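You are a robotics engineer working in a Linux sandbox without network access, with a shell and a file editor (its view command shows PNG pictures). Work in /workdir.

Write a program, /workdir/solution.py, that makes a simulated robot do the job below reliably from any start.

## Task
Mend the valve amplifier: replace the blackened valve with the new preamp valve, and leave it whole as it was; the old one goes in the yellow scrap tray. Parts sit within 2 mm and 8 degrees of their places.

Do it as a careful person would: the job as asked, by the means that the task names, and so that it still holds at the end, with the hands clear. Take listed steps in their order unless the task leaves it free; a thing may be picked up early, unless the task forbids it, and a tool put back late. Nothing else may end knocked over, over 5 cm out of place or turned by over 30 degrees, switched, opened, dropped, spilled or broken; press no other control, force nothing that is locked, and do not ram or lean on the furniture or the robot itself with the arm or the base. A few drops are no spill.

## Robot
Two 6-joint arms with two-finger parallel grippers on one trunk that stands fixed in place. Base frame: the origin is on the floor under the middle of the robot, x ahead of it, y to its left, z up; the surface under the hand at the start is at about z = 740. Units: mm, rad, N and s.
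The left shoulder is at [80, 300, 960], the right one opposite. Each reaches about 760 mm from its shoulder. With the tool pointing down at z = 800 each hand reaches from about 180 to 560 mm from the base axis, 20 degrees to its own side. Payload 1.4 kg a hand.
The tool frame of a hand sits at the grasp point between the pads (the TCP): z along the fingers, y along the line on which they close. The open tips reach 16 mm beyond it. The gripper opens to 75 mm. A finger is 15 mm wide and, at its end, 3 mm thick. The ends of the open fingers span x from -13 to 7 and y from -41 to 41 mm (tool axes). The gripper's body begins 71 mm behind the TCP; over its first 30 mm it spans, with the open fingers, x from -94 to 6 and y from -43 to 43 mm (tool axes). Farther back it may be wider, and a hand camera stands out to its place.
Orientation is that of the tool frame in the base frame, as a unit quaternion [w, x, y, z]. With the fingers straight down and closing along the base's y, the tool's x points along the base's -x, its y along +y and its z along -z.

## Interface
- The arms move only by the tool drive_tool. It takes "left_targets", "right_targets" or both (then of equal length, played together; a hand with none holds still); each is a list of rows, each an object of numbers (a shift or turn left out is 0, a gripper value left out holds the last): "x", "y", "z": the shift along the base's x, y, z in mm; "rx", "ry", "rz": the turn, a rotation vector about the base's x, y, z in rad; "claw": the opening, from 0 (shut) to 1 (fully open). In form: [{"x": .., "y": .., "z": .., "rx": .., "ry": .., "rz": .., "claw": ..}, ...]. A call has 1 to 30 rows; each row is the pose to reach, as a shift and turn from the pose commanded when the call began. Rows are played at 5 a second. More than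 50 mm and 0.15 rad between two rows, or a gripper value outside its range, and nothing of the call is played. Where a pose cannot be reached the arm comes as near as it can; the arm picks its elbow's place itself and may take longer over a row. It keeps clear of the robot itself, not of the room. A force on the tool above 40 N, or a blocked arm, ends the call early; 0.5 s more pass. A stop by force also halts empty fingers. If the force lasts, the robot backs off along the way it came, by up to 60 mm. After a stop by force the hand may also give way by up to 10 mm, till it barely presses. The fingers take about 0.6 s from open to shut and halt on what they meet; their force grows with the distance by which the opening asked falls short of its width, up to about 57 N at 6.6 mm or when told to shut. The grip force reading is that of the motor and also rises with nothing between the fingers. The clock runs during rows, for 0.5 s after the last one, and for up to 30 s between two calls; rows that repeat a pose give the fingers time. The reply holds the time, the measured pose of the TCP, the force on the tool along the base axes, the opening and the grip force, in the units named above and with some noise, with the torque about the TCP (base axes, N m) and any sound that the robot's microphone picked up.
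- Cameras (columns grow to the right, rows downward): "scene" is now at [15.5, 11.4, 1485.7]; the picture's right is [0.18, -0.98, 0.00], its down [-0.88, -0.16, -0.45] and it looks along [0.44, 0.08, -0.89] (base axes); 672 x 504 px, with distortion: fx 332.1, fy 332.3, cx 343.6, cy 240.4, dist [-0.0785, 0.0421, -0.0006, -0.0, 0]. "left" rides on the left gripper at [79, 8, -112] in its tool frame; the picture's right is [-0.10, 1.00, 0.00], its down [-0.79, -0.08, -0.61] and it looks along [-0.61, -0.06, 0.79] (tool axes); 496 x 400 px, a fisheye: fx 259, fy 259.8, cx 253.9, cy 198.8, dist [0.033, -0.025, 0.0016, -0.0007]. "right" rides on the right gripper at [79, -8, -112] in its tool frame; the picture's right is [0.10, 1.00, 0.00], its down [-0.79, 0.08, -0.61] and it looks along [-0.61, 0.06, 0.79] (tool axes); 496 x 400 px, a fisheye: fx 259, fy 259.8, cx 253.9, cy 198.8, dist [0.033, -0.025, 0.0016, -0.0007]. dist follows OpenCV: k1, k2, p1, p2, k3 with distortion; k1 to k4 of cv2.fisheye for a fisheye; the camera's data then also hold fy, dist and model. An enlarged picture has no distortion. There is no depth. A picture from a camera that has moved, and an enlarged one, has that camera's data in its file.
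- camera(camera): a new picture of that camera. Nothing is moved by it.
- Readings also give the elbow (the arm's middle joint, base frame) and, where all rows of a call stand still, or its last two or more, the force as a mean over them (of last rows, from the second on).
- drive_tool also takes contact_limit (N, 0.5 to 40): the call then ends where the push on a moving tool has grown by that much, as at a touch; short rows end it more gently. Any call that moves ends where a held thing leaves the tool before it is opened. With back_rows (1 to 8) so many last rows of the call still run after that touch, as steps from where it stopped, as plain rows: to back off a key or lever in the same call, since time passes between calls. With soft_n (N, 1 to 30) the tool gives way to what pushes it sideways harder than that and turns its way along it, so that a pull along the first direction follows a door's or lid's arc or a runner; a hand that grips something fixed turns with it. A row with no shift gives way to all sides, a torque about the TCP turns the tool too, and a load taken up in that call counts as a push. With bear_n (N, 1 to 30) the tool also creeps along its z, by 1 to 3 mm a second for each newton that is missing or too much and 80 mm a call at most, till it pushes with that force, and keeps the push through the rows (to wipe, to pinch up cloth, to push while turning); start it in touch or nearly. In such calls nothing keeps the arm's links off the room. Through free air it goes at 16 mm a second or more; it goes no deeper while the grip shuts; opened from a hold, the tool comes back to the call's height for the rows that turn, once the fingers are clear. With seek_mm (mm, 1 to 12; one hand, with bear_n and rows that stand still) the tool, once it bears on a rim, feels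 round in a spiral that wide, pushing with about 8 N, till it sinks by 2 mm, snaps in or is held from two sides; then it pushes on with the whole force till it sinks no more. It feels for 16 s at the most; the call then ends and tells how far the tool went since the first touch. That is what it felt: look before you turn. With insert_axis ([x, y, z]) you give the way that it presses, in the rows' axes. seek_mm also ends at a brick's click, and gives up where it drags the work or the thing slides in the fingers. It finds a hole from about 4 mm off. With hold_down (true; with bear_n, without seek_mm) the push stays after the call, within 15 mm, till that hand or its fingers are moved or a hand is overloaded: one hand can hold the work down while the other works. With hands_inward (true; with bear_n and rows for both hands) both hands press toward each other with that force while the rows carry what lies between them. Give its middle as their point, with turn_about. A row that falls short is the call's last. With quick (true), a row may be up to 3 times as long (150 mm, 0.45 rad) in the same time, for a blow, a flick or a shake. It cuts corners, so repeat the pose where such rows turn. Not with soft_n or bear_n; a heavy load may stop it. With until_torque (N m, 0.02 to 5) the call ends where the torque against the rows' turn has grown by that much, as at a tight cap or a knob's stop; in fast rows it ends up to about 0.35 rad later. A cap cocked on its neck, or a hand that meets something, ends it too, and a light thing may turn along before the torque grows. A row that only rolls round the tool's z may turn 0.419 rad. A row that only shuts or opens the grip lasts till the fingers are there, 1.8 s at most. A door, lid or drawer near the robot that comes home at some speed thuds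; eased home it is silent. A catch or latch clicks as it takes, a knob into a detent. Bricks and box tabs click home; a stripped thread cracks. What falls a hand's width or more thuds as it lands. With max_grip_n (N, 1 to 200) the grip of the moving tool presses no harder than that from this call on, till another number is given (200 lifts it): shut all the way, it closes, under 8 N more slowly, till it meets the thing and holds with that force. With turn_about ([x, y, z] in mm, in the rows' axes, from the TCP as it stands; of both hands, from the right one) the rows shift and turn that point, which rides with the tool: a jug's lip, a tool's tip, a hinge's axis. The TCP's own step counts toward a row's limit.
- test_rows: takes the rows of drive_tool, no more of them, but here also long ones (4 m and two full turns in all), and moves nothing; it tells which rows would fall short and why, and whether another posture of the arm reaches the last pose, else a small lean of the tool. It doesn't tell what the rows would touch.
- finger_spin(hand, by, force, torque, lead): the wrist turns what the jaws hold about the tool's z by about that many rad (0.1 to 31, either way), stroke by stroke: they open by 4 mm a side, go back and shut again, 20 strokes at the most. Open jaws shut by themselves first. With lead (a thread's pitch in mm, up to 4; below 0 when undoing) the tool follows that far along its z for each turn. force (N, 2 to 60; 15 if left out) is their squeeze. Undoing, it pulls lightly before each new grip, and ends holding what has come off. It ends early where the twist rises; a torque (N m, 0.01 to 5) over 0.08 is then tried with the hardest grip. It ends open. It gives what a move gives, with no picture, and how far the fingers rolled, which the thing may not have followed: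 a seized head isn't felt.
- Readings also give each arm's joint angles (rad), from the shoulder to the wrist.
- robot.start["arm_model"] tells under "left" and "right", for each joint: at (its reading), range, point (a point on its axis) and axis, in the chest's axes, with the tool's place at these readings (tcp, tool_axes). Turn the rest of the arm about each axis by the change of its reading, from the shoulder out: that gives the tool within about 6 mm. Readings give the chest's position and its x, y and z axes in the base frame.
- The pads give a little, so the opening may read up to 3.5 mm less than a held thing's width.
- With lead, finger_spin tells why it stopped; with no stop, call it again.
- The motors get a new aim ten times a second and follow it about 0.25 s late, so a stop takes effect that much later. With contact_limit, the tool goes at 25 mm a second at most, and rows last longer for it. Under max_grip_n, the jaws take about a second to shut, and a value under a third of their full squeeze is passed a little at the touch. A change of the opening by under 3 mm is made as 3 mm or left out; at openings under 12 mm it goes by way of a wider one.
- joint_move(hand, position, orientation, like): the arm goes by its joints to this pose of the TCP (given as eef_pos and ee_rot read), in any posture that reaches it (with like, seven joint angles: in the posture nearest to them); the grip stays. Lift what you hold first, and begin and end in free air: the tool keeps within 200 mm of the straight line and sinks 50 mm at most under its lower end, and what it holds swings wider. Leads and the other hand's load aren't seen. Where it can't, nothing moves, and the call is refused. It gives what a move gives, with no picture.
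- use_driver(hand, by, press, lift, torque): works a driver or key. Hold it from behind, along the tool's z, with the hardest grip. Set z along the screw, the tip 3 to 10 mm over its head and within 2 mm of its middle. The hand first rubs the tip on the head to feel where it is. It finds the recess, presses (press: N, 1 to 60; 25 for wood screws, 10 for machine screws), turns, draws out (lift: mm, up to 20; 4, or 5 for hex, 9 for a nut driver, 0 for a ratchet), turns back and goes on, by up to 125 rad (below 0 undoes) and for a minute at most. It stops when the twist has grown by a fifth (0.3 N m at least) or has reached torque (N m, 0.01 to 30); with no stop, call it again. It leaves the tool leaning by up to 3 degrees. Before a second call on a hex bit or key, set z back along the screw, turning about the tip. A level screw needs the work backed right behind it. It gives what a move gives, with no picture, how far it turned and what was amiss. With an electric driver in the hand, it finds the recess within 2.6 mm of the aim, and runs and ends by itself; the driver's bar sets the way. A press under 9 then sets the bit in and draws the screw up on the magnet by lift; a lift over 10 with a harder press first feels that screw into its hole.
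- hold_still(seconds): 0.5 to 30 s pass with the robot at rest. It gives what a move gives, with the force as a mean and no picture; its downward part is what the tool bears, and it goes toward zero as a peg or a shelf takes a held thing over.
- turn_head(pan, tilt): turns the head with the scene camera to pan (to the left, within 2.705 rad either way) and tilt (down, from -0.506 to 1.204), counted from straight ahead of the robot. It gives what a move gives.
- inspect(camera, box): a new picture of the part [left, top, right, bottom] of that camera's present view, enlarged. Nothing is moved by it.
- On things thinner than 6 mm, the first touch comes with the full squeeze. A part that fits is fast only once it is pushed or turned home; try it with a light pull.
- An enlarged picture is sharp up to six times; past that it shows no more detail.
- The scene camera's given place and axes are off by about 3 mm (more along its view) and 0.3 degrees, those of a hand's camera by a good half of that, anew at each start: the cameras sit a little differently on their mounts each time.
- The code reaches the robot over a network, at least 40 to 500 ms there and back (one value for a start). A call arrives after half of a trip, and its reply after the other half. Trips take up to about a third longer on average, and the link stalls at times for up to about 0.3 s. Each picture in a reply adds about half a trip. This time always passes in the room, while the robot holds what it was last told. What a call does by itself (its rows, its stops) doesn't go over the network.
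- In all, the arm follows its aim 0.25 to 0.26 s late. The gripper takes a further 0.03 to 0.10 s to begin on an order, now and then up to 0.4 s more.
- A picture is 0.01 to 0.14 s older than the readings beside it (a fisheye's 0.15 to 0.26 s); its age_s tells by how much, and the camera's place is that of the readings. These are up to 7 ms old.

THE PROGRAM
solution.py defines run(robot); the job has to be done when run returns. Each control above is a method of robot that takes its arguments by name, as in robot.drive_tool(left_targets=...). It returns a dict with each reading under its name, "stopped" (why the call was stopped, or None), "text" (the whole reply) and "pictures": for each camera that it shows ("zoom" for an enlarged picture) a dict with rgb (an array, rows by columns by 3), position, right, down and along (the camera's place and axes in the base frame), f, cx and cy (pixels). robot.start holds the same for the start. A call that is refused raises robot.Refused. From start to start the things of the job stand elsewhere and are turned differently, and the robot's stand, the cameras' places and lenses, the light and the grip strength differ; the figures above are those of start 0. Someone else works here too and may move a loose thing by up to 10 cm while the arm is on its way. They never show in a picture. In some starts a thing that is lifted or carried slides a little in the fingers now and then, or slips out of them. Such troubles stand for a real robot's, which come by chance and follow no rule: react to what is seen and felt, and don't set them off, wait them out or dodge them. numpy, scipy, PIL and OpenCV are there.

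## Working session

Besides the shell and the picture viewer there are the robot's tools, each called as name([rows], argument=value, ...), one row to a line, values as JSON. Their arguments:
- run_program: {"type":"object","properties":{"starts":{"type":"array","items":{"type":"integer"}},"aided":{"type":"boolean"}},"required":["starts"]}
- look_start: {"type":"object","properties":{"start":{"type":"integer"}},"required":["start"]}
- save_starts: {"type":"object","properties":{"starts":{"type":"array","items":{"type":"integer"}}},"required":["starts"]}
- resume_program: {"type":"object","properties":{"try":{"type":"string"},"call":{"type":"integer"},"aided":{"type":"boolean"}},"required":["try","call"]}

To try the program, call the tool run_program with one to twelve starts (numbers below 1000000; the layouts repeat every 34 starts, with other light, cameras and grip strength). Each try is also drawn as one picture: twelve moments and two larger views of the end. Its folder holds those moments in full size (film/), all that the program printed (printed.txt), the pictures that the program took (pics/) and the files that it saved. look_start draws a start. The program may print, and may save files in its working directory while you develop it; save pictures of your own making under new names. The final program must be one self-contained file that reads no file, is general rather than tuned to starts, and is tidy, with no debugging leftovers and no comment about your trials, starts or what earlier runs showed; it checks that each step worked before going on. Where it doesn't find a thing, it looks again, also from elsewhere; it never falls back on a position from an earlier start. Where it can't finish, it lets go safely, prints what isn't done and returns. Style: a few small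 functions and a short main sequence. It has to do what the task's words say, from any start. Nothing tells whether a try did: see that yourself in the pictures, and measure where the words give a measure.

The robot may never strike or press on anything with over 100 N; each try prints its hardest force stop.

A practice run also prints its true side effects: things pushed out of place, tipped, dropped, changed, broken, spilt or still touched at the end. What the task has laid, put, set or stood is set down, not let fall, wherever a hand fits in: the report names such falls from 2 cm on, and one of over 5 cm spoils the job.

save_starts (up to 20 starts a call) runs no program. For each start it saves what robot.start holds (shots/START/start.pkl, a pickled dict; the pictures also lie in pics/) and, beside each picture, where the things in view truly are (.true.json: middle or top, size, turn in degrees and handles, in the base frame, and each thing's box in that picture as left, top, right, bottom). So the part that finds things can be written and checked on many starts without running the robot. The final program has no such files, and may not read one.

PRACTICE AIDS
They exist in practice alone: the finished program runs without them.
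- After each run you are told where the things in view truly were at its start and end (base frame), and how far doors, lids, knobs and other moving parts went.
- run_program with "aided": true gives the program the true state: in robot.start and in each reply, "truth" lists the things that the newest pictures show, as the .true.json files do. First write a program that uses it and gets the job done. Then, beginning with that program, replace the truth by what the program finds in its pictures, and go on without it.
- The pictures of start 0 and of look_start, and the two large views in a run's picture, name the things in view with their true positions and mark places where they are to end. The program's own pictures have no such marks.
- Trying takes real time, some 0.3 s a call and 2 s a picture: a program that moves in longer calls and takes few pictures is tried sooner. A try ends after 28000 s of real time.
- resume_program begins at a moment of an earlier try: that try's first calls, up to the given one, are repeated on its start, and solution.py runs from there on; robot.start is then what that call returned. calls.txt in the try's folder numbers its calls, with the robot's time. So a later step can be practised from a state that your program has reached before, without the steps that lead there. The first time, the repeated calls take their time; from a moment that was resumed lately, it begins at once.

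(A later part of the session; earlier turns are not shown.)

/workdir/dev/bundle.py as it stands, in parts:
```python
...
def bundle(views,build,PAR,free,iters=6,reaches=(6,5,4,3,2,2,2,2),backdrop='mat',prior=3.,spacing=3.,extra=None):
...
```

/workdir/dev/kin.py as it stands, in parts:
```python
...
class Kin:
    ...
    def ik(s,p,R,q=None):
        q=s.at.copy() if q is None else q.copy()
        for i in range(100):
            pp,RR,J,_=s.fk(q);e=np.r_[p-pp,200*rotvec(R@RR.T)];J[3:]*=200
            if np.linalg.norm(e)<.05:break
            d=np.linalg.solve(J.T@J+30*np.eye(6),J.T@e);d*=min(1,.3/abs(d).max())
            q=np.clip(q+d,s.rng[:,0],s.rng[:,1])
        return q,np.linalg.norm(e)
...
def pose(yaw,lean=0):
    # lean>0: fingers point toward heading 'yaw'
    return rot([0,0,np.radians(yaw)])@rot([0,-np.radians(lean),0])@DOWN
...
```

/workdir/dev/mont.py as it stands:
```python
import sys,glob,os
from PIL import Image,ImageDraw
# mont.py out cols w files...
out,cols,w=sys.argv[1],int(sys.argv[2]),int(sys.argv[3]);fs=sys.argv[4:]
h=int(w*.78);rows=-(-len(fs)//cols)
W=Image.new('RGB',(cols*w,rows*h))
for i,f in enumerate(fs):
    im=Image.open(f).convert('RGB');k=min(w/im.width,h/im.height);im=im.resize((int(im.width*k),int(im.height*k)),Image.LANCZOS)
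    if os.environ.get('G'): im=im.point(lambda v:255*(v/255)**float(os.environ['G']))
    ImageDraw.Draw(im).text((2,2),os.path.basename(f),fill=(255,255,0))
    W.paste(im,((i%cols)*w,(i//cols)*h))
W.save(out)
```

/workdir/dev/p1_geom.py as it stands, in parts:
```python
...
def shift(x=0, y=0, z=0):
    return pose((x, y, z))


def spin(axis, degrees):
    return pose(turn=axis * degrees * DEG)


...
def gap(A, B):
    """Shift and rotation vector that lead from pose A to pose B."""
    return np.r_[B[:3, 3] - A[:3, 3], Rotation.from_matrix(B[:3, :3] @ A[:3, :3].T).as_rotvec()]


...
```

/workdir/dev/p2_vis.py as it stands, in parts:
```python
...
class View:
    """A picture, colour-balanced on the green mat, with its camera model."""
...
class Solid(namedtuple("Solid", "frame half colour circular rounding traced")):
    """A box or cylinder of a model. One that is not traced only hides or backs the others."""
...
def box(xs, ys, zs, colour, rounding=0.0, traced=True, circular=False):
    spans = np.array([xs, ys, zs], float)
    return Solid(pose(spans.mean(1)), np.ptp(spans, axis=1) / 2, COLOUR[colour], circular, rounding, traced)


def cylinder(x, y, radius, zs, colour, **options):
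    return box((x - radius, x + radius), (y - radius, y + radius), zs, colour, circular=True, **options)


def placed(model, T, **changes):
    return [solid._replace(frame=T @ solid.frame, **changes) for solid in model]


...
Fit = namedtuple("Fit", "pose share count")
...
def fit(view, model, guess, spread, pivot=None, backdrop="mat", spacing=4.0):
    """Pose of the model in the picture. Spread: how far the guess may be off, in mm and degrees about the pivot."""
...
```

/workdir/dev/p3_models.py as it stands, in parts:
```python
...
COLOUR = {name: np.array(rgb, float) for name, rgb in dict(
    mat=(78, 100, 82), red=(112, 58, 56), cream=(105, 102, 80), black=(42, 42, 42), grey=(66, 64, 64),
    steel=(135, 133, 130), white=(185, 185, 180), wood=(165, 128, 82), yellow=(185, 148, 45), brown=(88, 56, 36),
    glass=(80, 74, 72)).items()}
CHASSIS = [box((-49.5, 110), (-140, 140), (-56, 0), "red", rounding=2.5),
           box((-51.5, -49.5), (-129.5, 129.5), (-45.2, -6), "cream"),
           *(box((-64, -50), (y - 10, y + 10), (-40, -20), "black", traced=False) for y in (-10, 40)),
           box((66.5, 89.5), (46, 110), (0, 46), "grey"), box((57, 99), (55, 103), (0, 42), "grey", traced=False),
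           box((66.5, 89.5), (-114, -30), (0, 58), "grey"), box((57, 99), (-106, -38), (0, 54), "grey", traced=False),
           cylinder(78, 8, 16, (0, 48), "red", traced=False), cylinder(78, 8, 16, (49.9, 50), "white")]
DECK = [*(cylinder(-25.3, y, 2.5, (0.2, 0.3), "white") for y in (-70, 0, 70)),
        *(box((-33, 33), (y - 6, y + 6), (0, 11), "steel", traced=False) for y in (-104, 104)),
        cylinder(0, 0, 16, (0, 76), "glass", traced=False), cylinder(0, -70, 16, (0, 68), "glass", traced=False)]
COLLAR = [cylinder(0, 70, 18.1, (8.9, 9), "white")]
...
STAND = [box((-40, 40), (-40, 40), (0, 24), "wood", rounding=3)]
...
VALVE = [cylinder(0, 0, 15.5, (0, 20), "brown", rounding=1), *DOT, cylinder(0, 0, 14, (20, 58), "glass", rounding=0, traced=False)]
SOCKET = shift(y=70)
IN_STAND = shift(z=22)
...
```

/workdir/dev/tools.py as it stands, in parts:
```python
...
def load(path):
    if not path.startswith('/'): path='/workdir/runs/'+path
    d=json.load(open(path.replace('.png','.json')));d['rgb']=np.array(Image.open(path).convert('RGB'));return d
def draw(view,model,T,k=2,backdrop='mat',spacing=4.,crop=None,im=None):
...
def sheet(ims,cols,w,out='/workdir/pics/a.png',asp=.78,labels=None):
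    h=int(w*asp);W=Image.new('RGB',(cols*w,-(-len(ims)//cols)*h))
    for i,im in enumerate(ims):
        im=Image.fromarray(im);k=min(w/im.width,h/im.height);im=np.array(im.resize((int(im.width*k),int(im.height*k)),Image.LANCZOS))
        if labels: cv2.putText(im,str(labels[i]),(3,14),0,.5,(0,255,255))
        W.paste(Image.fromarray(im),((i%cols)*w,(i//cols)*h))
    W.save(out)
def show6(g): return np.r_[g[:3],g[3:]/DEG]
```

```bash
cd /workdir && cat > dev/plot.py <<'E'
import numpy as np,cv2
def plots(series,cols=3,w=420,h=260,out='/workdir/pics/a.png'):
    rows=-(-len(series)//cols);im=np.full((rows*h,cols*w,3),255,np.uint8)
    C=[(200,0,0),(0,0,220),(0,150,0),(150,0,150)]
    for i,(name,ls) in enumerate(series):
        ox,oy=(i%cols)*w,(i//cols)*h;lo=min(min(l) for l in ls);hi=max(max(l) for l in ls)
        for k,l in enumerate(ls):
            P=np.stack([ox+10+np.arange(len(l))*(w-20)/len(l),oy+h-10-(np.array(l)-lo)/(hi-lo+1e-9)*(h-30)],1).astype(np.int32)
            cv2.polylines(im,[P],False,C[k%4],1,cv2.LINE_AA)
            for p in P:cv2.circle(im,tuple(map(int,p)),1,C[k%4],-1)
        cv2.putText(im,f'{name} [{lo:.1f},{hi:.1f}]',(ox+10,oy+14),0,.45,(0,0,0))
    cv2.imwrite(out,im)
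E
python3 - <<'E'
import sys;sys.path.insert(0,'/workdir/dev')
from plot import *
D=np.array([[float(x) for x in l.split()[1:]] for l in open('/workdir/runs/010_start0/printed.txt') if l.startswith('Q')])
plots([(f'j{i+1}',[D[:,i],D[:,6+i]]) for i in range(6)])
E
```

```text
(no output)
```

View /workdir/pics/a.png

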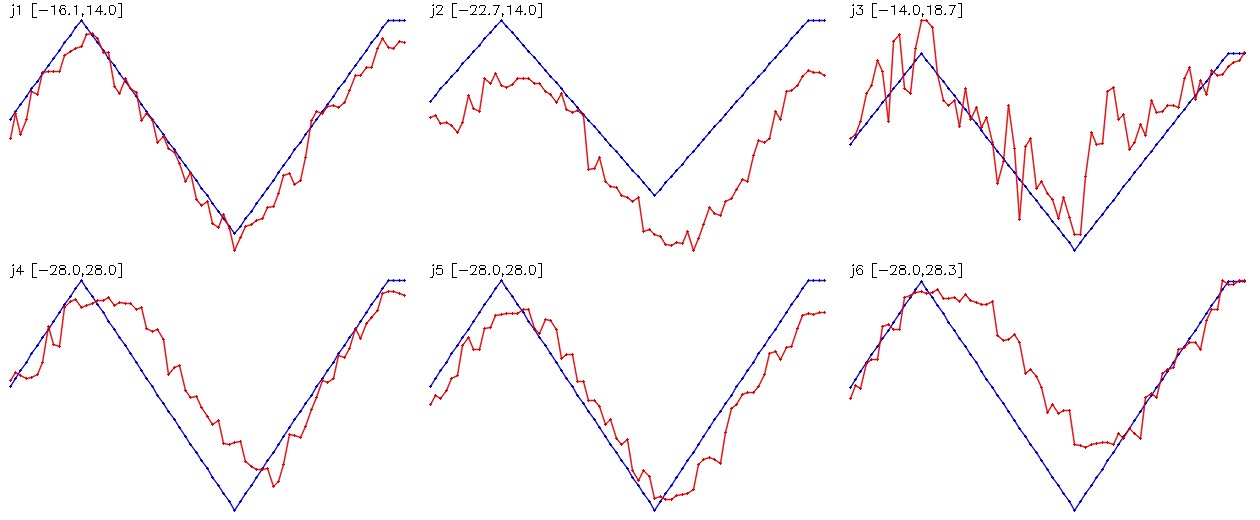

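```bash
cd /workdir && cat > dev/env.py <<'E'
for f in ('p1_geom','p2_vis','p3_models','tools','bundle'): exec(open(f'/workdir/dev/{f}.py').read())
def fits(run):
    out={}
    with open(f'/workdir/runs/{run}/fits.pkl','rb') as f:
        while True:
            try: n,w,d,model,guess,spread,pivot,backdrop,spacing,r=pickle.load(f)
            except EOFError: return out
            v=View.__new__(View);v.__dict__.update(d)
            v.rgb=cv2.imread(f'/workdir/runs/{run}/view{v.tag}.png')[...,::-1].astype(np.float32)/.75
            out[n]=dict(where=w,view=v,model=[Solid(*s) for s in model],guess=guess,spread=spread,pivot=pivot,backdrop=backdrop,spacing=spacing,fit=Fit(*r))
E
cat > dev/v1.py <<'E'
exec(open('/workdir/dev/env.py').read())
g=np.array([1.13,1.11,1.09])
vs=[View(load(p),g) for p in('007_start0/pics/145_zoom.png','007_start0/pics/163_zoom.png')]
ims=[]
for v in vs:
    im=(255*np.clip(v.rgb/255,0,1)**.7).astype(np.uint8)[90:440,150:370]
    ims.append(cv2.resize(im,None,fx=3,fy=3,interpolation=cv2.INTER_CUBIC))
Image.fromarray(np.hstack(ims)).save('/workdir/pics/a.png')
v=vs[1]
print(v.rgb.shape)
for y in range(140,430,7):print(y,v.rgb[y,262].round(),v.rgb[y,225].round(),'|',vs[0].rgb[y-20,262].round())
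E
python3 dev/v1.py
```

```text
(496, 496, 3)
140 [59. 54. 47.] [97. 90. 76.] | [36. 19.  7.]
147 [46. 27. 19.] [81. 70. 58.] | [40. 21.  9.]
154 [43. 22. 16.] [54. 33. 27.] | [42. 22.  9.]
161 [42. 20. 13.] [52. 29. 22.] | [43. 23.  9.]
168 [42. 18.  9.] [54. 29. 21.] | [44. 23.  9.]
175 [47. 21. 12.] [107.  95.  89.] | [42. 22.  8.]
182 [47. 22. 11.] [124. 117. 111.] | [43. 23.  9.]
189 [49. 22. 11.] [131. 119. 112.] | [46. 26. 11.]
196 [46. 21.  9.] [56. 26. 13.] | [49. 27. 13.]
203 [51. 24. 12.] [58. 27. 13.] | [55. 32. 20.]
210 [69. 40. 27.] [56. 27. 13.] | [55. 33. 23.]
217 [61. 42. 35.] [93. 68. 57.] | [47. 32. 27.]
224 [54. 41. 34.] [68. 50. 43.] | [42. 30. 25.]
231 [49. 39. 34.] [64. 49. 41.] | [37. 29. 24.]
238 [42. 34. 31.] [59. 46. 41.] | [35. 28. 24.]
245 [106. 103.  96.] [53. 44. 39.] | [89. 87. 81.]
252 [95. 92. 87.] [116. 114. 108.] | [84. 81. 77.]
259 [87. 85. 81.] [112. 110. 104.] | [76. 73. 68.]
266 [81. 81. 76.] [96. 93. 87.] | [70. 69. 63.]
273 [53. 52. 50.] [84. 83. 78.] | [53. 52. 48.]
280 [51. 49. 47.] [64. 63. 61.] | [37. 37. 35.]
287 [54. 51. 48.] [50. 49. 49.] | [36. 37. 35.]
294 [53. 50. 46.] [50. 50. 49.] | [35. 34. 34.]
301 [51. 49. 46.] [52. 50. 48.] | [33. 33. 32.]
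308 [49. 48. 44.] [54. 51. 48.] | [41. 40. 38.]
315 [79. 75. 71.] [62. 58. 54.] | [41. 42. 38.]
322 [70. 68. 64.] [85. 81. 75.] | [69. 68. 63.]
329 [59. 57. 51.] [81. 78. 73.] | [59. 57. 53.]
336 [58. 54. 52.] [77. 73. 70.] | [53. 52. 48.]
343 [84. 81. 80.] [61. 59. 56.] | [50. 47. 45.]
350 [86. 82. 80.] [114. 111. 110.] | [49. 47. 45.]
357 [73. 68. 65.] [113. 108. 107.] | [86. 83. 81.]
364 [60. 57. 53.] [288. 283. 278.] | [84. 81. 78.]
371 [8. 7. 7.] [82. 81. 85.] | [71. 69. 68.]
378 [8. 7. 7.] [26. 26. 27.] | [63. 60. 59.]
385 [5. 3. 3.] [16. 16. 16.] | [16. 14. 14.]
392 [5. 3. 3.] [16. 17. 15.] | [3. 3. 2.]
399 [86. 84. 83.] [17. 16. 15.] | [2. 3. 3.]
406 [119. 117. 114.] [15. 14. 14.] | [3. 3. 4.]
413 [141. 137. 133.] [108. 103. 100.] | [55. 56. 53.]
420 [164. 155. 148.] [221. 212. 202.] | [89. 89. 87.]
427 [85. 82. 80.] [220. 212. 199.] | [111. 109. 107.]
```

View /workdir/pics/a.png

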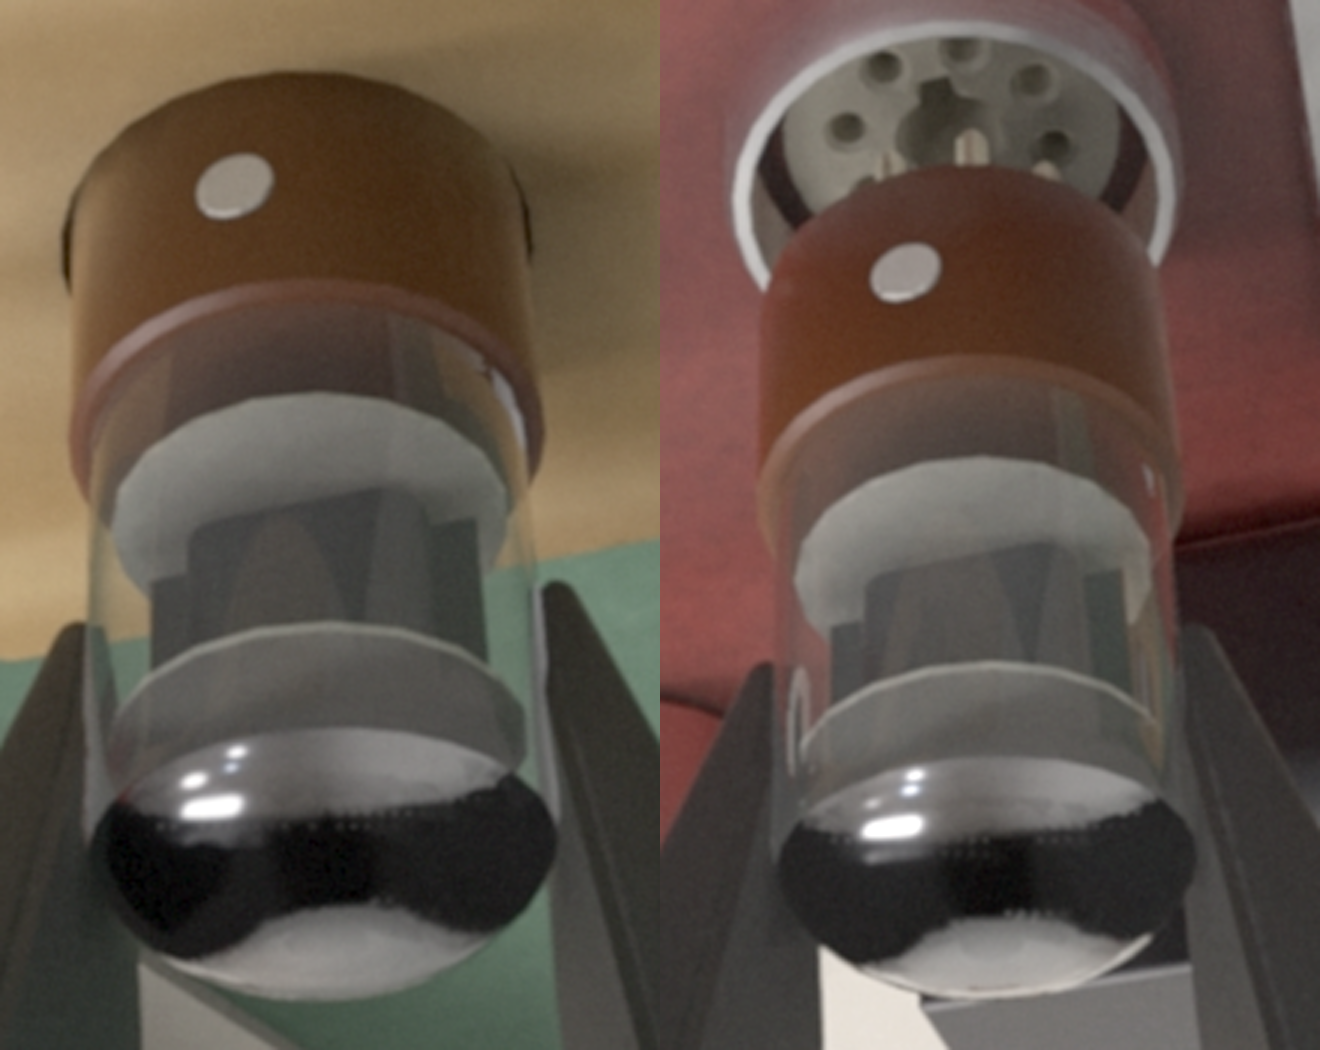

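```bash
cd /workdir && cat > dev/v2.py <<'E'
exec(open('/workdir/dev/env.py').read())
g=np.array([1.13,1.11,1.09])
COLOUR.update(brown=np.array([60,32,16.]),mica=np.array([110,108,102.]),glass=np.array([52,47,43.]),ceramic=np.array([92,88,74.]))
def build(P,st):
    dot=placed([cylinder(0,0,P['dr'],(P['dx']-.1,P['dx']),'white')],shift(z=P['dz'])@spin(Y,-90))
    m=[cylinder(0,0,P['r'],(P['z0'],P['h']),'brown'),*dot,cylinder(0,0,14,(P['h'],P['h']+.1),'glass',traced=False),
       cylinder(0,0,P['mr'],(P['m1']-.1,P['m1']),'mica'),cylinder(0,0,P['mr'],(P['m2']-.1,P['m2']),'mica'),
       box((-6,6),(-8,8),(P['m1'],P['m2']-.2),'glass',traced=False),cylinder(0,0,13.5,(49,55),'black',traced=False)]
    if st=='stand': m+=[box((-40,40),(-40,40),(-22,2),'wood',traced=False)]
    else:
        dz=st
        m+=placed([box((-49,100),(-140,70),(-56,0),'red',traced=False),cylinder(0,0,15.,(0,.3),'ceramic',traced=False)],shift(z=-dz))
        if dz==0:m+=[cylinder(0,0,18.1,(0,9),'steel',traced=False)]
    return m
P=dict(r=15.5,z0=0,h=18,dr=2.2,dx=15.7,dz=10.5,mr=12.3,m1=27,m2=44)
def raw(wide,model,guess,spread):
    v=View(load(wide),g);f=fit(v,model,guess,spread,v.eye+130*v.axes[:,2]);f=fit(v,model,f.pose,[2,2,2,.5,.5,.5],v.eye+130*v.axes[:,2]);print(f.share,f.count,show6(gap(np.eye(4),f.pose)));return f.pose
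A=raw('008_start0/pics/193_left.png',CHASSIS+DECK+COLLAR+placed(VALVE,SOCKET,traced=False),shift(426,22,812),[8,8,8,3,3,3])
B=raw('007_start0/pics/162_left.png',CHASSIS+DECK+COLLAR+placed(VALVE,SOCKET@shift(z=19),traced=False),shift(426,22,812),[8,8,8,3,3,3])
S=raw('007_start0/pics/144_left.png',STAND+placed(VALVE,IN_STAND,traced=False),shift(480,265,750),[8,8,8,3,3,3])
views=[[View(load('008_start0/pics/194_zoom.png'),g),0,A@SOCKET],[View(load('007_start0/pics/163_zoom.png'),g),19,B@SOCKET@shift(2,0,19)],[View(load('007_start0/pics/145_zoom.png'),g),'stand',S@IN_STAND]]
T0=[v[2].copy() for v in views]
ims=[draw(v,build(P,st),T,2,spacing=1.5,crop=25) for v,st,T in views]
for V in views: V[2]=fit(V[0],build(P,V[1]),V[2],[1,1,1,1,1,2],spacing=1.5).pose
P=bundle(views,build,P,['r','h','dr','dz','mr','m1','m2'],iters=8,reaches=(12,10,8,6,4,3,3,2),spacing=1.,extra=[(0,T0[0],[.2,.2,.2,.2,.2,.5]),(1,T0[1],[1,1,1,2,2,2]),(2,T0[2],[1,1,1,1,1,1])])
for V,T in zip(views,T0):print(show6(gap(T,V[2])))
ims+=[draw(v,build(P,st),T,2,spacing=1.5,crop=25) for v,st,T in views]
sheet(ims,3,430,asp=1.4)
E
python3 dev/v2.py
```

```text
0.7073791348600509 278 [429.39  18.44 805.24  -1.93  -2.31   1.71]
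0.7915492957746478 281 [432.05  16.64 813.72  -2.4   -3.14   1.61]
0.9428571428571428 66 [485.63 266.63 749.47   0.03  -3.57   1.16]
7 med 0.29 inl 0.68
r=15.72(0.06), h=19.54(0.30), dr=2.57(0.04), dz=10.49(0.17), mr=12.97(0.05), m1=25.94(0.15), m2=42.90(0.18)
[ 0.28 -0.04  0.35 -0.01  0.09 -0.1 ]
[-0.26 -0.25  1.08 -0.51 -0.08 -0.33]
[ 1.43  0.44 -0.95 -0.36 -0.63  0.38]
```

View /workdir/pics/a.png

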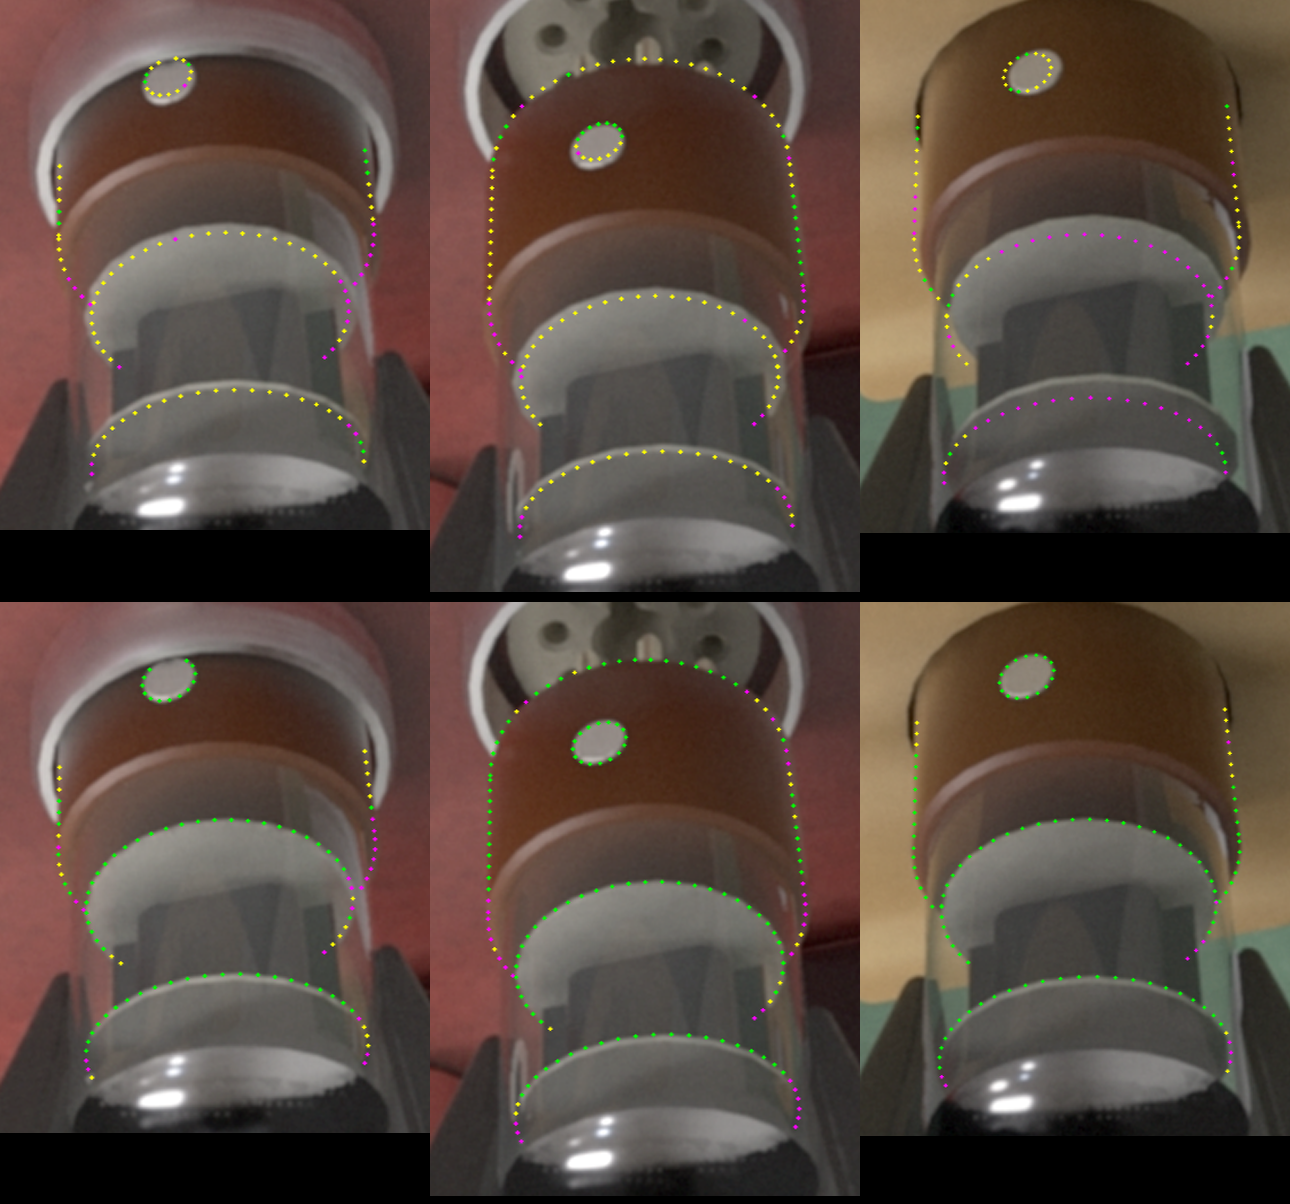

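```bash
cd /workdir && cat > dev/reach2.py <<'E'
import sys;sys.path.insert(0,'dev')
from kin import *
st=pickle.load(open('shots/0/start.pkl','rb'));K=Kin(st,'left')
np.set_printoptions(precision=2,suppress=True)
print(K.ik(np.array([308,140,786.]),pose(-10,22)))
def marg(p,R):
    q,e=K.ik(np.array(p,float),R)
    return min((q-K.rng[:,0]).min(),(K.rng[:,1]-q).min()) if e<.5 else -1
for hd,lean,z in((-10,22,790),(-60,22,790),(-10,10,790),(-90,45,858)):
    print(hd,lean,z);ys=range(-250,560,50)
    print('    ',' '.join(f'{y:4d}' for y in ys))
    for x in range(230,580,40):
        print(x,'',' '.join(f'{m:.2f}' if (m:=marg((x,y,z),pose(hd,lean)))>0 else ' -- ' for y in ys))
E
python3 dev/reach2.py; grep -n "fit" runs/007_start0/printed.txt | head -n 12 | cut -c1-170; R=runs/007_start0; G=0.7 python3 dev/mont.py pics/a.png 3 496 $R/view5.png $R/view7.png $R/view8.png $R/view9.png $R/view11.png $R/view12.png
```

```text
(array([0.6 , 0.25, 2.42, 0.13, 1.73, 0.4 ]), np.float64(0.008427573627452115))
-10 22 790
     -250 -200 -150 -100  -50    0   50  100  150  200  250  300  350  400  450  500  550
230   --  0.56 0.78 0.94 1.07 0.93 0.72 0.54 0.38 0.26 0.17 0.15 0.20 0.29 0.43 0.60 0.79
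270   --  0.51 0.77 0.93 1.06 1.01 0.81 0.64 0.49 0.38 0.31 0.29 0.33 0.41 0.54 0.69 0.88
310   --  0.33 0.73 0.91 1.04 1.11 0.92 0.76 0.62 0.52 0.46 0.44 0.47 0.55 0.66 0.81 0.98
350   --   --  0.66 0.86 1.01 1.13 1.05 0.89 0.77 0.67 0.62 0.60 0.63 0.70 0.80 0.94 1.10
390   --   --  0.53 0.79 0.96 1.08 1.18 1.05 0.93 0.84 0.79 0.78 0.80 0.86 0.96 1.09 1.06
430   --   --   --  0.69 0.88 1.01 1.11 1.20 1.10 1.02 0.97 0.96 0.98 1.04 1.14 1.11 1.01
470   --   --   --   --  0.76 0.92 1.03 1.12 1.18 1.21 1.17 1.15 1.18 1.17 1.11 1.03 0.93
510   --   --   --   --  0.48 0.79 0.92 1.02 1.08 1.12 1.14 1.14 1.12 1.08 1.02 0.93 0.82
550   --   --   --   --   --  0.41 0.77 0.88 0.96 1.01 1.03 1.03 1.01 0.97 0.90 0.80 0.66
-60 22 790
     -250 -200 -150 -100  -50    0   50  100  150  200  250  300  350  400  450  500  550
230  0.45 0.89 1.06 1.19 1.05 0.84 0.65 0.49 0.36 0.27 0.23 0.25 0.33 0.36 0.18 0.04  -- 
270   --  0.83 1.02 1.15 1.14 0.94 0.76 0.61 0.49 0.41 0.38 0.40 0.46 0.47 0.30 0.16 0.05
310   --  0.74 0.96 1.09 1.20 1.06 0.89 0.75 0.64 0.57 0.54 0.55 0.61 0.56 0.39 0.26 0.15
350   --  0.41 0.87 1.02 1.13 1.20 1.03 0.90 0.79 0.73 0.70 0.72 0.77 0.62 0.47 0.34 0.23
390   --   --  0.75 0.93 1.05 1.14 1.19 1.06 0.96 0.90 0.88 0.89 0.82 0.67 0.53 0.41 0.30
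430   --   --   --  0.81 0.95 1.04 1.11 1.14 1.15 1.09 1.07 0.99 0.85 0.71 0.58 0.46 0.36
470   --   --   --  0.51 0.82 0.93 1.00 1.04 1.06 1.05 1.02 0.97 0.87 0.74 0.62 0.51 0.41
510   --   --   --   --  0.53 0.78 0.87 0.92 0.94 0.94 0.92 0.87 0.81 0.72 0.62 0.49 0.29
550   --   --   --   --   --  0.26 0.69 0.77 0.80 0.81 0.79 0.75 0.68 0.59 0.47 0.26  -- 
-10 10 790
     -250 -200 -150 -100  -50    0   50  100  150  200  250  300  350  400  450  500  550
230   --  0.23 0.59 0.76 0.88 0.99 0.88 0.70 0.56 0.44 0.36 0.34 0.36 0.44 0.55 0.70 0.88
270   --   --  0.52 0.71 0.85 0.96 0.99 0.83 0.69 0.58 0.51 0.49 0.51 0.58 0.68 0.82 0.99
310   --   --  0.41 0.65 0.80 0.91 1.00 0.96 0.83 0.73 0.67 0.65 0.67 0.73 0.83 0.96 0.96
350   --   --   --  0.56 0.73 0.85 0.94 1.02 0.99 0.90 0.85 0.83 0.84 0.90 0.99 0.99 0.91
390   --   --   --  0.40 0.63 0.77 0.87 0.95 1.01 1.05 1.03 1.01 1.03 1.03 0.98 0.92 0.84
430   --   --   --   --  0.49 0.66 0.78 0.86 0.92 0.97 0.99 0.99 0.98 0.95 0.90 0.84 0.75
470   --   --   --   --   --  0.51 0.66 0.75 0.82 0.87 0.89 0.90 0.88 0.85 0.80 0.73 0.63
510   --   --   --   --   --   --  0.46 0.61 0.69 0.74 0.77 0.78 0.77 0.73 0.67 0.58 0.44
550   --   --   --   --   --   --   --  0.23 0.49 0.57 0.61 0.62 0.60 0.56 0.47 0.25  -- 
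-90 45 858
     -250 -200 -150 -100  -50    0   50  100  150  200  250  300  350  400  450  500  550
230  1.28 1.26 1.15 0.94 0.76 0.61 0.49 0.41 0.38 0.42 0.20  --   --   --   --   --   -- 
270  1.21 1.21 1.17 1.04 0.87 0.73 0.62 0.55 0.53 0.56 0.25  --   --   --   --   --   -- 
310  1.07 1.16 1.12 1.08 1.00 0.86 0.76 0.70 0.68 0.57 0.29 0.03  --   --   --   --   -- 
350  0.85 1.12 1.08 1.04 0.99 0.93 0.87 0.82 0.77 0.56 0.31 0.09  --   --   --   --   -- 
390  0.43 1.01 1.04 1.00 0.95 0.90 0.85 0.80 0.75 0.55 0.33 0.13  --   --   --   --   -- 
430   --  0.68 1.01 0.97 0.92 0.88 0.83 0.79 0.73 0.54 0.35 0.17 0.01  --   --   --   -- 
470   --   --  0.72 0.94 0.90 0.86 0.82 0.79 0.70 0.54 0.36 0.20 0.05  --   --   --   -- 
510   --   --   --  0.64 0.81 0.83 0.80 0.73 0.63 0.51 0.37 0.21 0.03  --   --   --   -- 
550   --   --   --   --   --  0.61 0.61 0.56 0.47 0.35 0.20 0.01  --   --   --   --   -- 
6:   fit1 find<find_amplifier pose [431.7  30.6 802.7   0.    0.    0.1] d [-3.3  0.6  0.7  0.   0.   0.1] share 0.89 n 460
7:   fit2 find<find_amplifier pose [431.7  30.6 802.7   0.    0.    0.1] d [-3.3  0.6  0.7  0.   0.  -5.9] share 0.89 n 460
8:   fit3 find<find_amplifier pose [431.7  30.6 802.7   0.    0.    0.1] d [-3.3  0.6  0.7  0.   0.   6.1] share 0.89 n 460
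10:   fit4 find_amplifier pose [430.7  29.8 802.6   0.    0.    0.1] d [-1.  -0.8 -0.1  0.   0.   0. ] share 0.90 n 531
14:   fit5 anchor<hand_view pose [438.7  25.5 805.8   0.3  -3.    0.7] d [ 8.  -4.2  3.2  0.3 -3.   0.6] share 0.89 n 211
17:   fit6 anchor<hand_view<take pose [430.   22.  807.5  -1.8  -0.    0.6] d [-0.7 -7.7  4.9 -1.8 -0.   0.5] share 0.76 n 131
20:   fit7 anchor<hand_view<take pose [431.   29.4 802.9  -0.2   0.1   0.2] d [ 0.3 -0.4  0.4 -0.2  0.1  0.1] share 0.81 n 154
24:   fit8 anchor<hand_view<take pose [430.9  29.4 802.5  -0.1   0.3   0.2] d [ 0.2 -0.3 -0.  -0.1  0.3  0.1] share 0.75 n 129
47:   fit9 anchor<hand_view<take pose [431.3  25.5 801.4  -0.3  -0.6   0.2] d [ 0.6 -4.2 -1.2 -0.3 -0.6  0.1] share 0.92 n 318
50:   fit10 anchor<hand_view<take pose [430.3  28.8 803.6  -0.    0.2   0.1] d [-0.4 -1.   1.1 -0.   0.2  0. ] share 0.85 n 296
54:   fit11 anchor<hand_view<take pose [430.1  29.8 802.8  -0.2   0.2   0.1] d [-0.6  0.1  0.3 -0.2  0.2  0. ] share 0.81 n 307
75:   fit12 find pose [ 498.8 -245.1  741.4    0.     0.     3.6] d [-2.4 -0.   0.8  0.   0.   3.5] share 1.00 n 118
```

View /workdir/pics/a.png

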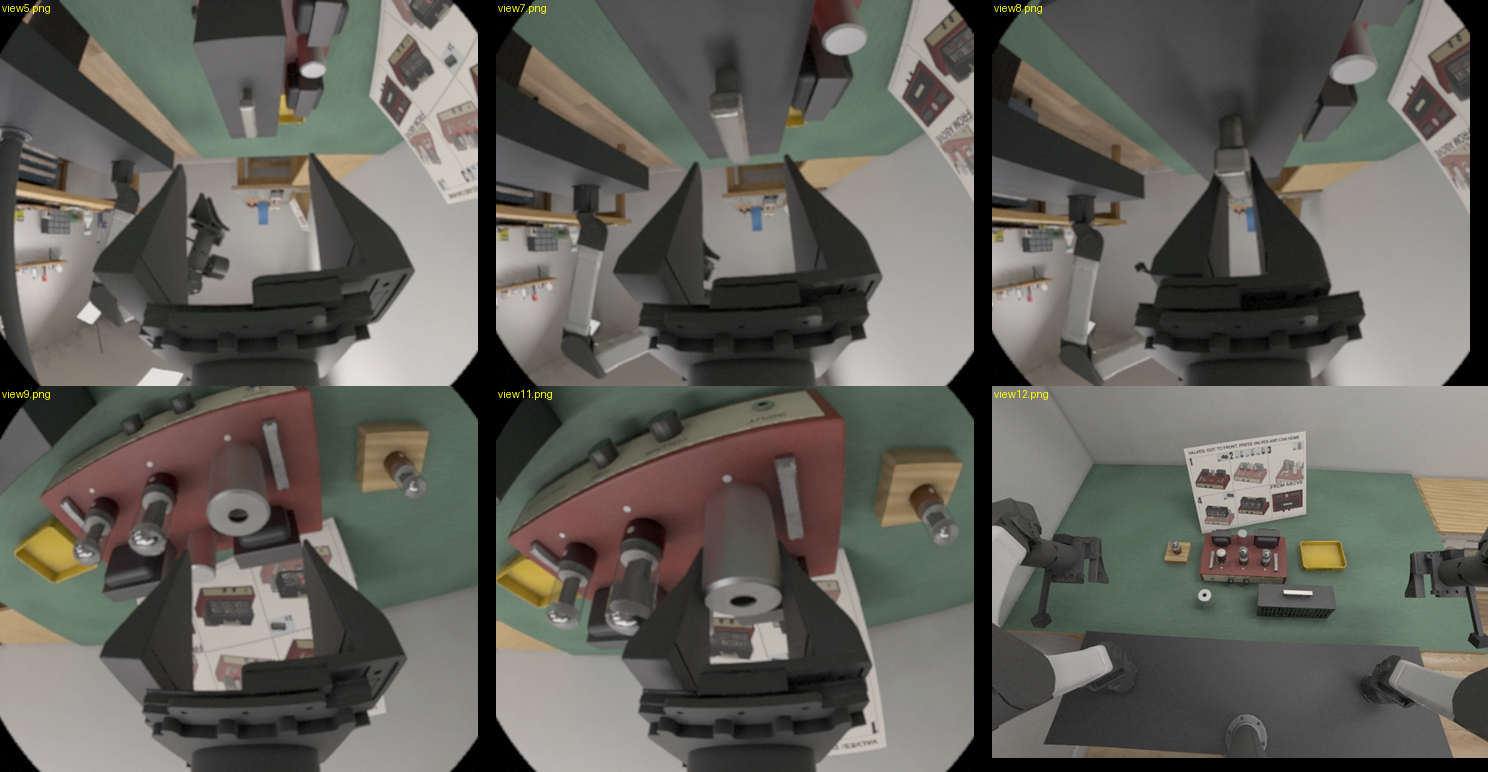

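```bash
cd /workdir && grep -n -i -E "reach|heard|stopp" runs/007_start0/printed.txt | cut -c1-420; sed -n 25,43p runs/007_start0/printed.txt | grep -v truth | cut -c1-190
```

```text
55:#45 83.8 l move<lift tool [433.   98.9 853.1] cmd [ 0.  0.  8.  0. -0. -0.] short [-0.4  1.7  1.8 -0.1  0.3  0.2] F [ 0.7  0.4 -2.7] w 40.7 25.9 heard: pop
67:#57 105.7 l lower tool [308.4 139.2 786.4] cmd [-0.6  0.4 -3.   0.   0.1 -0.1] short [-0.3  0.8 -2.7  0.1  0.  -0. ] F [-0.5  0.3  2.3] w 40.7 26.1 left hand out of reach, approached as far as the arm can: row 2 (row 2: the arm would meet the robot's body; short by 3.0 mm and 0.0 rad)
68:#58 107.2 l lower tool [308.4 139.2 786.3] cmd [-0.4  0.6 -3.   0.1  0.1 -0. ] short [-0.4  0.6 -2.9  0.1 -0.1 -0. ] F [-0.4  0.4  1.6] w 40.7 25.6 left hand out of reach, approached as far as the arm can: row 2 (row 2: the arm would meet the robot's body; short by 3.0 mm and 0.0 rad)
69:#59 108.5 l lower tool [308.3 139.3 786.2] cmd [-0.4  0.6 -3.   0.1 -0.  -0. ] short [-0.3  0.5 -2.9  0.1 -0.  -0. ] F [-0.4 -0.6  2.2] w 40.7 26.3 left hand out of reach, approached as far as the arm can: row 2 (row 2: the arm would meet the robot's body; short by 3.0 mm and 0.0 rad)
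91:#73 136.6 r move<settle<take tool [432.4 101.2 846. ] cmd [-2.2 -3.  -2.4 -0.8  0.7 -0.1] short [-1.8 -1.4 -1.4 -0.3  0.1  0.1] F [-2.4 -2.5  2.6] w 52.1 0.1 heard: pop
98:#79 145.8 r move<lift tool [424.9  96.8 845.2] cmd [ 0.  0.  8.  0.  0. -0.] short [ 0.3 -0.3  4.2  0.   0.  -0. ] F [ 1.2  2.  -1.4] w 27.7 25.2 heard: pop
#18 33.4 l move<lift tool [430.3  30.6 919.4] cmd [ 0. -0.  8. -0.  0. -0.] short [-0.3 -0.   4.7 -0.2 -0.2 -0.1] F [-4.4 -0.8 -5.6] w 13.7 56.4
#19 35.3 l move<lift tool [429.5  31.1 928.4] cmd [-0.3 -0.  12.7 -0.2 -0.2 -0.1] short [ 0.5 -0.5  3.7 -0.7 -0.7 -0.1] F [ 0.8 -0.1 -5.2] w 13.7 56.7
#20 37.4 l move<lift tool [430.3  31.4 945.7] cmd [ 0.5 -0.5 17.7 -0.7 -0.7 -0.1] short [-0.3 -0.8  0.4 -0.4  0.  -0.2] F [ 0.1  0.  -6.4] w 13.7 57.1
#21 40.0 l move<lift tool [ 431.5   32.  1009.7] cmd [-0.3 -0.8 62.4 -0.4  0.  -0.2] short [-1.5 -1.4 -1.6 -0.3  0.5 -0.3] F [-3.4  0.2 -6.5] w 13.7 57.2
#22 43.1 l move tool [ 291.3  -27.1 1006.1] cmd [-136.4  -61.6   -1.6   -0.3    0.5   -0.3] short [ 3.8 -2.5  2.  -0.5 -1.2  0.6] F [ 3.8 -3.3 -2.5] w 13.7 56.9
#23 46.3 l move tool [ 294.6 -136.   903.9] cmd [   4.  -112.5 -102.    -0.5   -1.2    0.6] short [ 0.7 -3.6  0.2 -0.4  0.   0.3] F [-2.2  3.8 -2.9] w 13.7 56.6
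#24 48.2 l move<settle<lower tool [ 296.3 -141.7  868.6] cmd [  0.7  -3.6 -37.8  -0.4   0.    0.3] short [-1.   2.1 -2.5  0.1  0.4 -0.2] F [ 0.   1.1 -2. ] w 13.7 57.1
#25 49.5 l move<settle<lower tool [ 297.5 -142.1  867.6] cmd [-1.   2.1 -2.5  0.1  0.4 -0.2] short [-2.2  2.5 -1.5  1.   0.7 -0.3] F [ 1.2 -0.7 -0.6] w 13.7 57.4
#26 50.8 l move<settle<lower tool [ 296.1 -142.4  867.7] cmd [-2.2  2.5 -1.5  1.   0.7 -0.3] short [-0.8  2.8 -1.6  0.6  0.3 -0.2] F [-0.7  4.1 -2.8] w 13.7 56.8
#27 52.2 l move<settle<lower tool [ 297.7 -141.   867.8] cmd [-0.8  2.8 -1.6  0.6  0.3 -0.2] short [-2.4  1.4 -1.7  0.7  0.2 -0.3] F [-1.7  0.6 -2.6] w 13.7 57.4
#28 53.5 l move<settle<lower tool [ 296.7 -141.5  867.8] cmd [-2.4  1.4 -1.7  0.7  0.2 -0.3] short [-1.4  1.9 -1.7  0.7  0.1 -0.1] F [ 0.5 -1.1 -1.8] w 13.7 57.6
#29 54.8 l move<settle<lower tool [ 295.2 -141.5  867.5] cmd [-1.4  1.9 -1.7  0.7  0.1 -0.1] short [ 0.1  1.9 -1.4  0.3 -0.1  0.1] F [-1.7  3.4 -2.8] w 13.7 57.1
#30 56.1 l move<settle<lower tool [ 294.9 -141.3  867.5] cmd [ 0.1  1.9 -1.4  0.3 -0.1  0.1] short [ 0.4  1.7 -1.4  0.4  0.   0. ] F [ 1.9 -1.8 -1.3] w 13.7 57.0
#31 57.7 l lower tool [ 294.7 -140.3  865.9] cmd [ 0.  0. -2.  0.  0.  0.] short [ 0.2 -1.  -0.4 -0.2 -0.2  0.1] F [ 1.7 -0.2  2.8] w 13.7 56.7
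#32 59.4 l lower tool [ 294.4 -139.4  864.1] cmd [ 0.3  0.3 -3.   0.1 -0.1  0. ] short [ 0.6 -0.6 -1.2 -0.1 -0.1  0. ] F [-0.4  3.1  3.4] w 13.7 57.3
#33 61.2 l lower tool [ 294.6 -139.2  862.1] cmd [ 0.5 -0.1 -3.  -0.  -0.1  0. ] short [ 0.3 -0.3 -1.   0.1 -0.2 -0.1] F [1.4 1.6 8.9] w 13.7 57.0
#34 63.1 l set_opening<let_go tool [ 292.8 -137.8  857.6] cmd [0. 0. 0. 0. 0. 0.] short [ 1.8 -1.4  4.5 -0.7 -0.1  0.4] F [ 1.6 -0.3  3.2] w 49.8 0.2
#35 65.4 l move<let_go tool [ 292.4 -139.   913.7] cmd [ 0. -0. 60. -0.  0. -0.] short [0.4 1.2 3.9 0.1 0.2 0.3] F [-0.7 -0.6 -3. ] w 49.8 0.0
#36 66.8 l move<travel<take tool [ 292.5 -138.3  928.5] cmd [ 0.   0.  13.9  0.  -0.  -0. ] short [-0.1 -0.7 -0.9  0.  -0.  -0. ] F [ 0.1  0.2 -2.3] w 49.8 0.1
```

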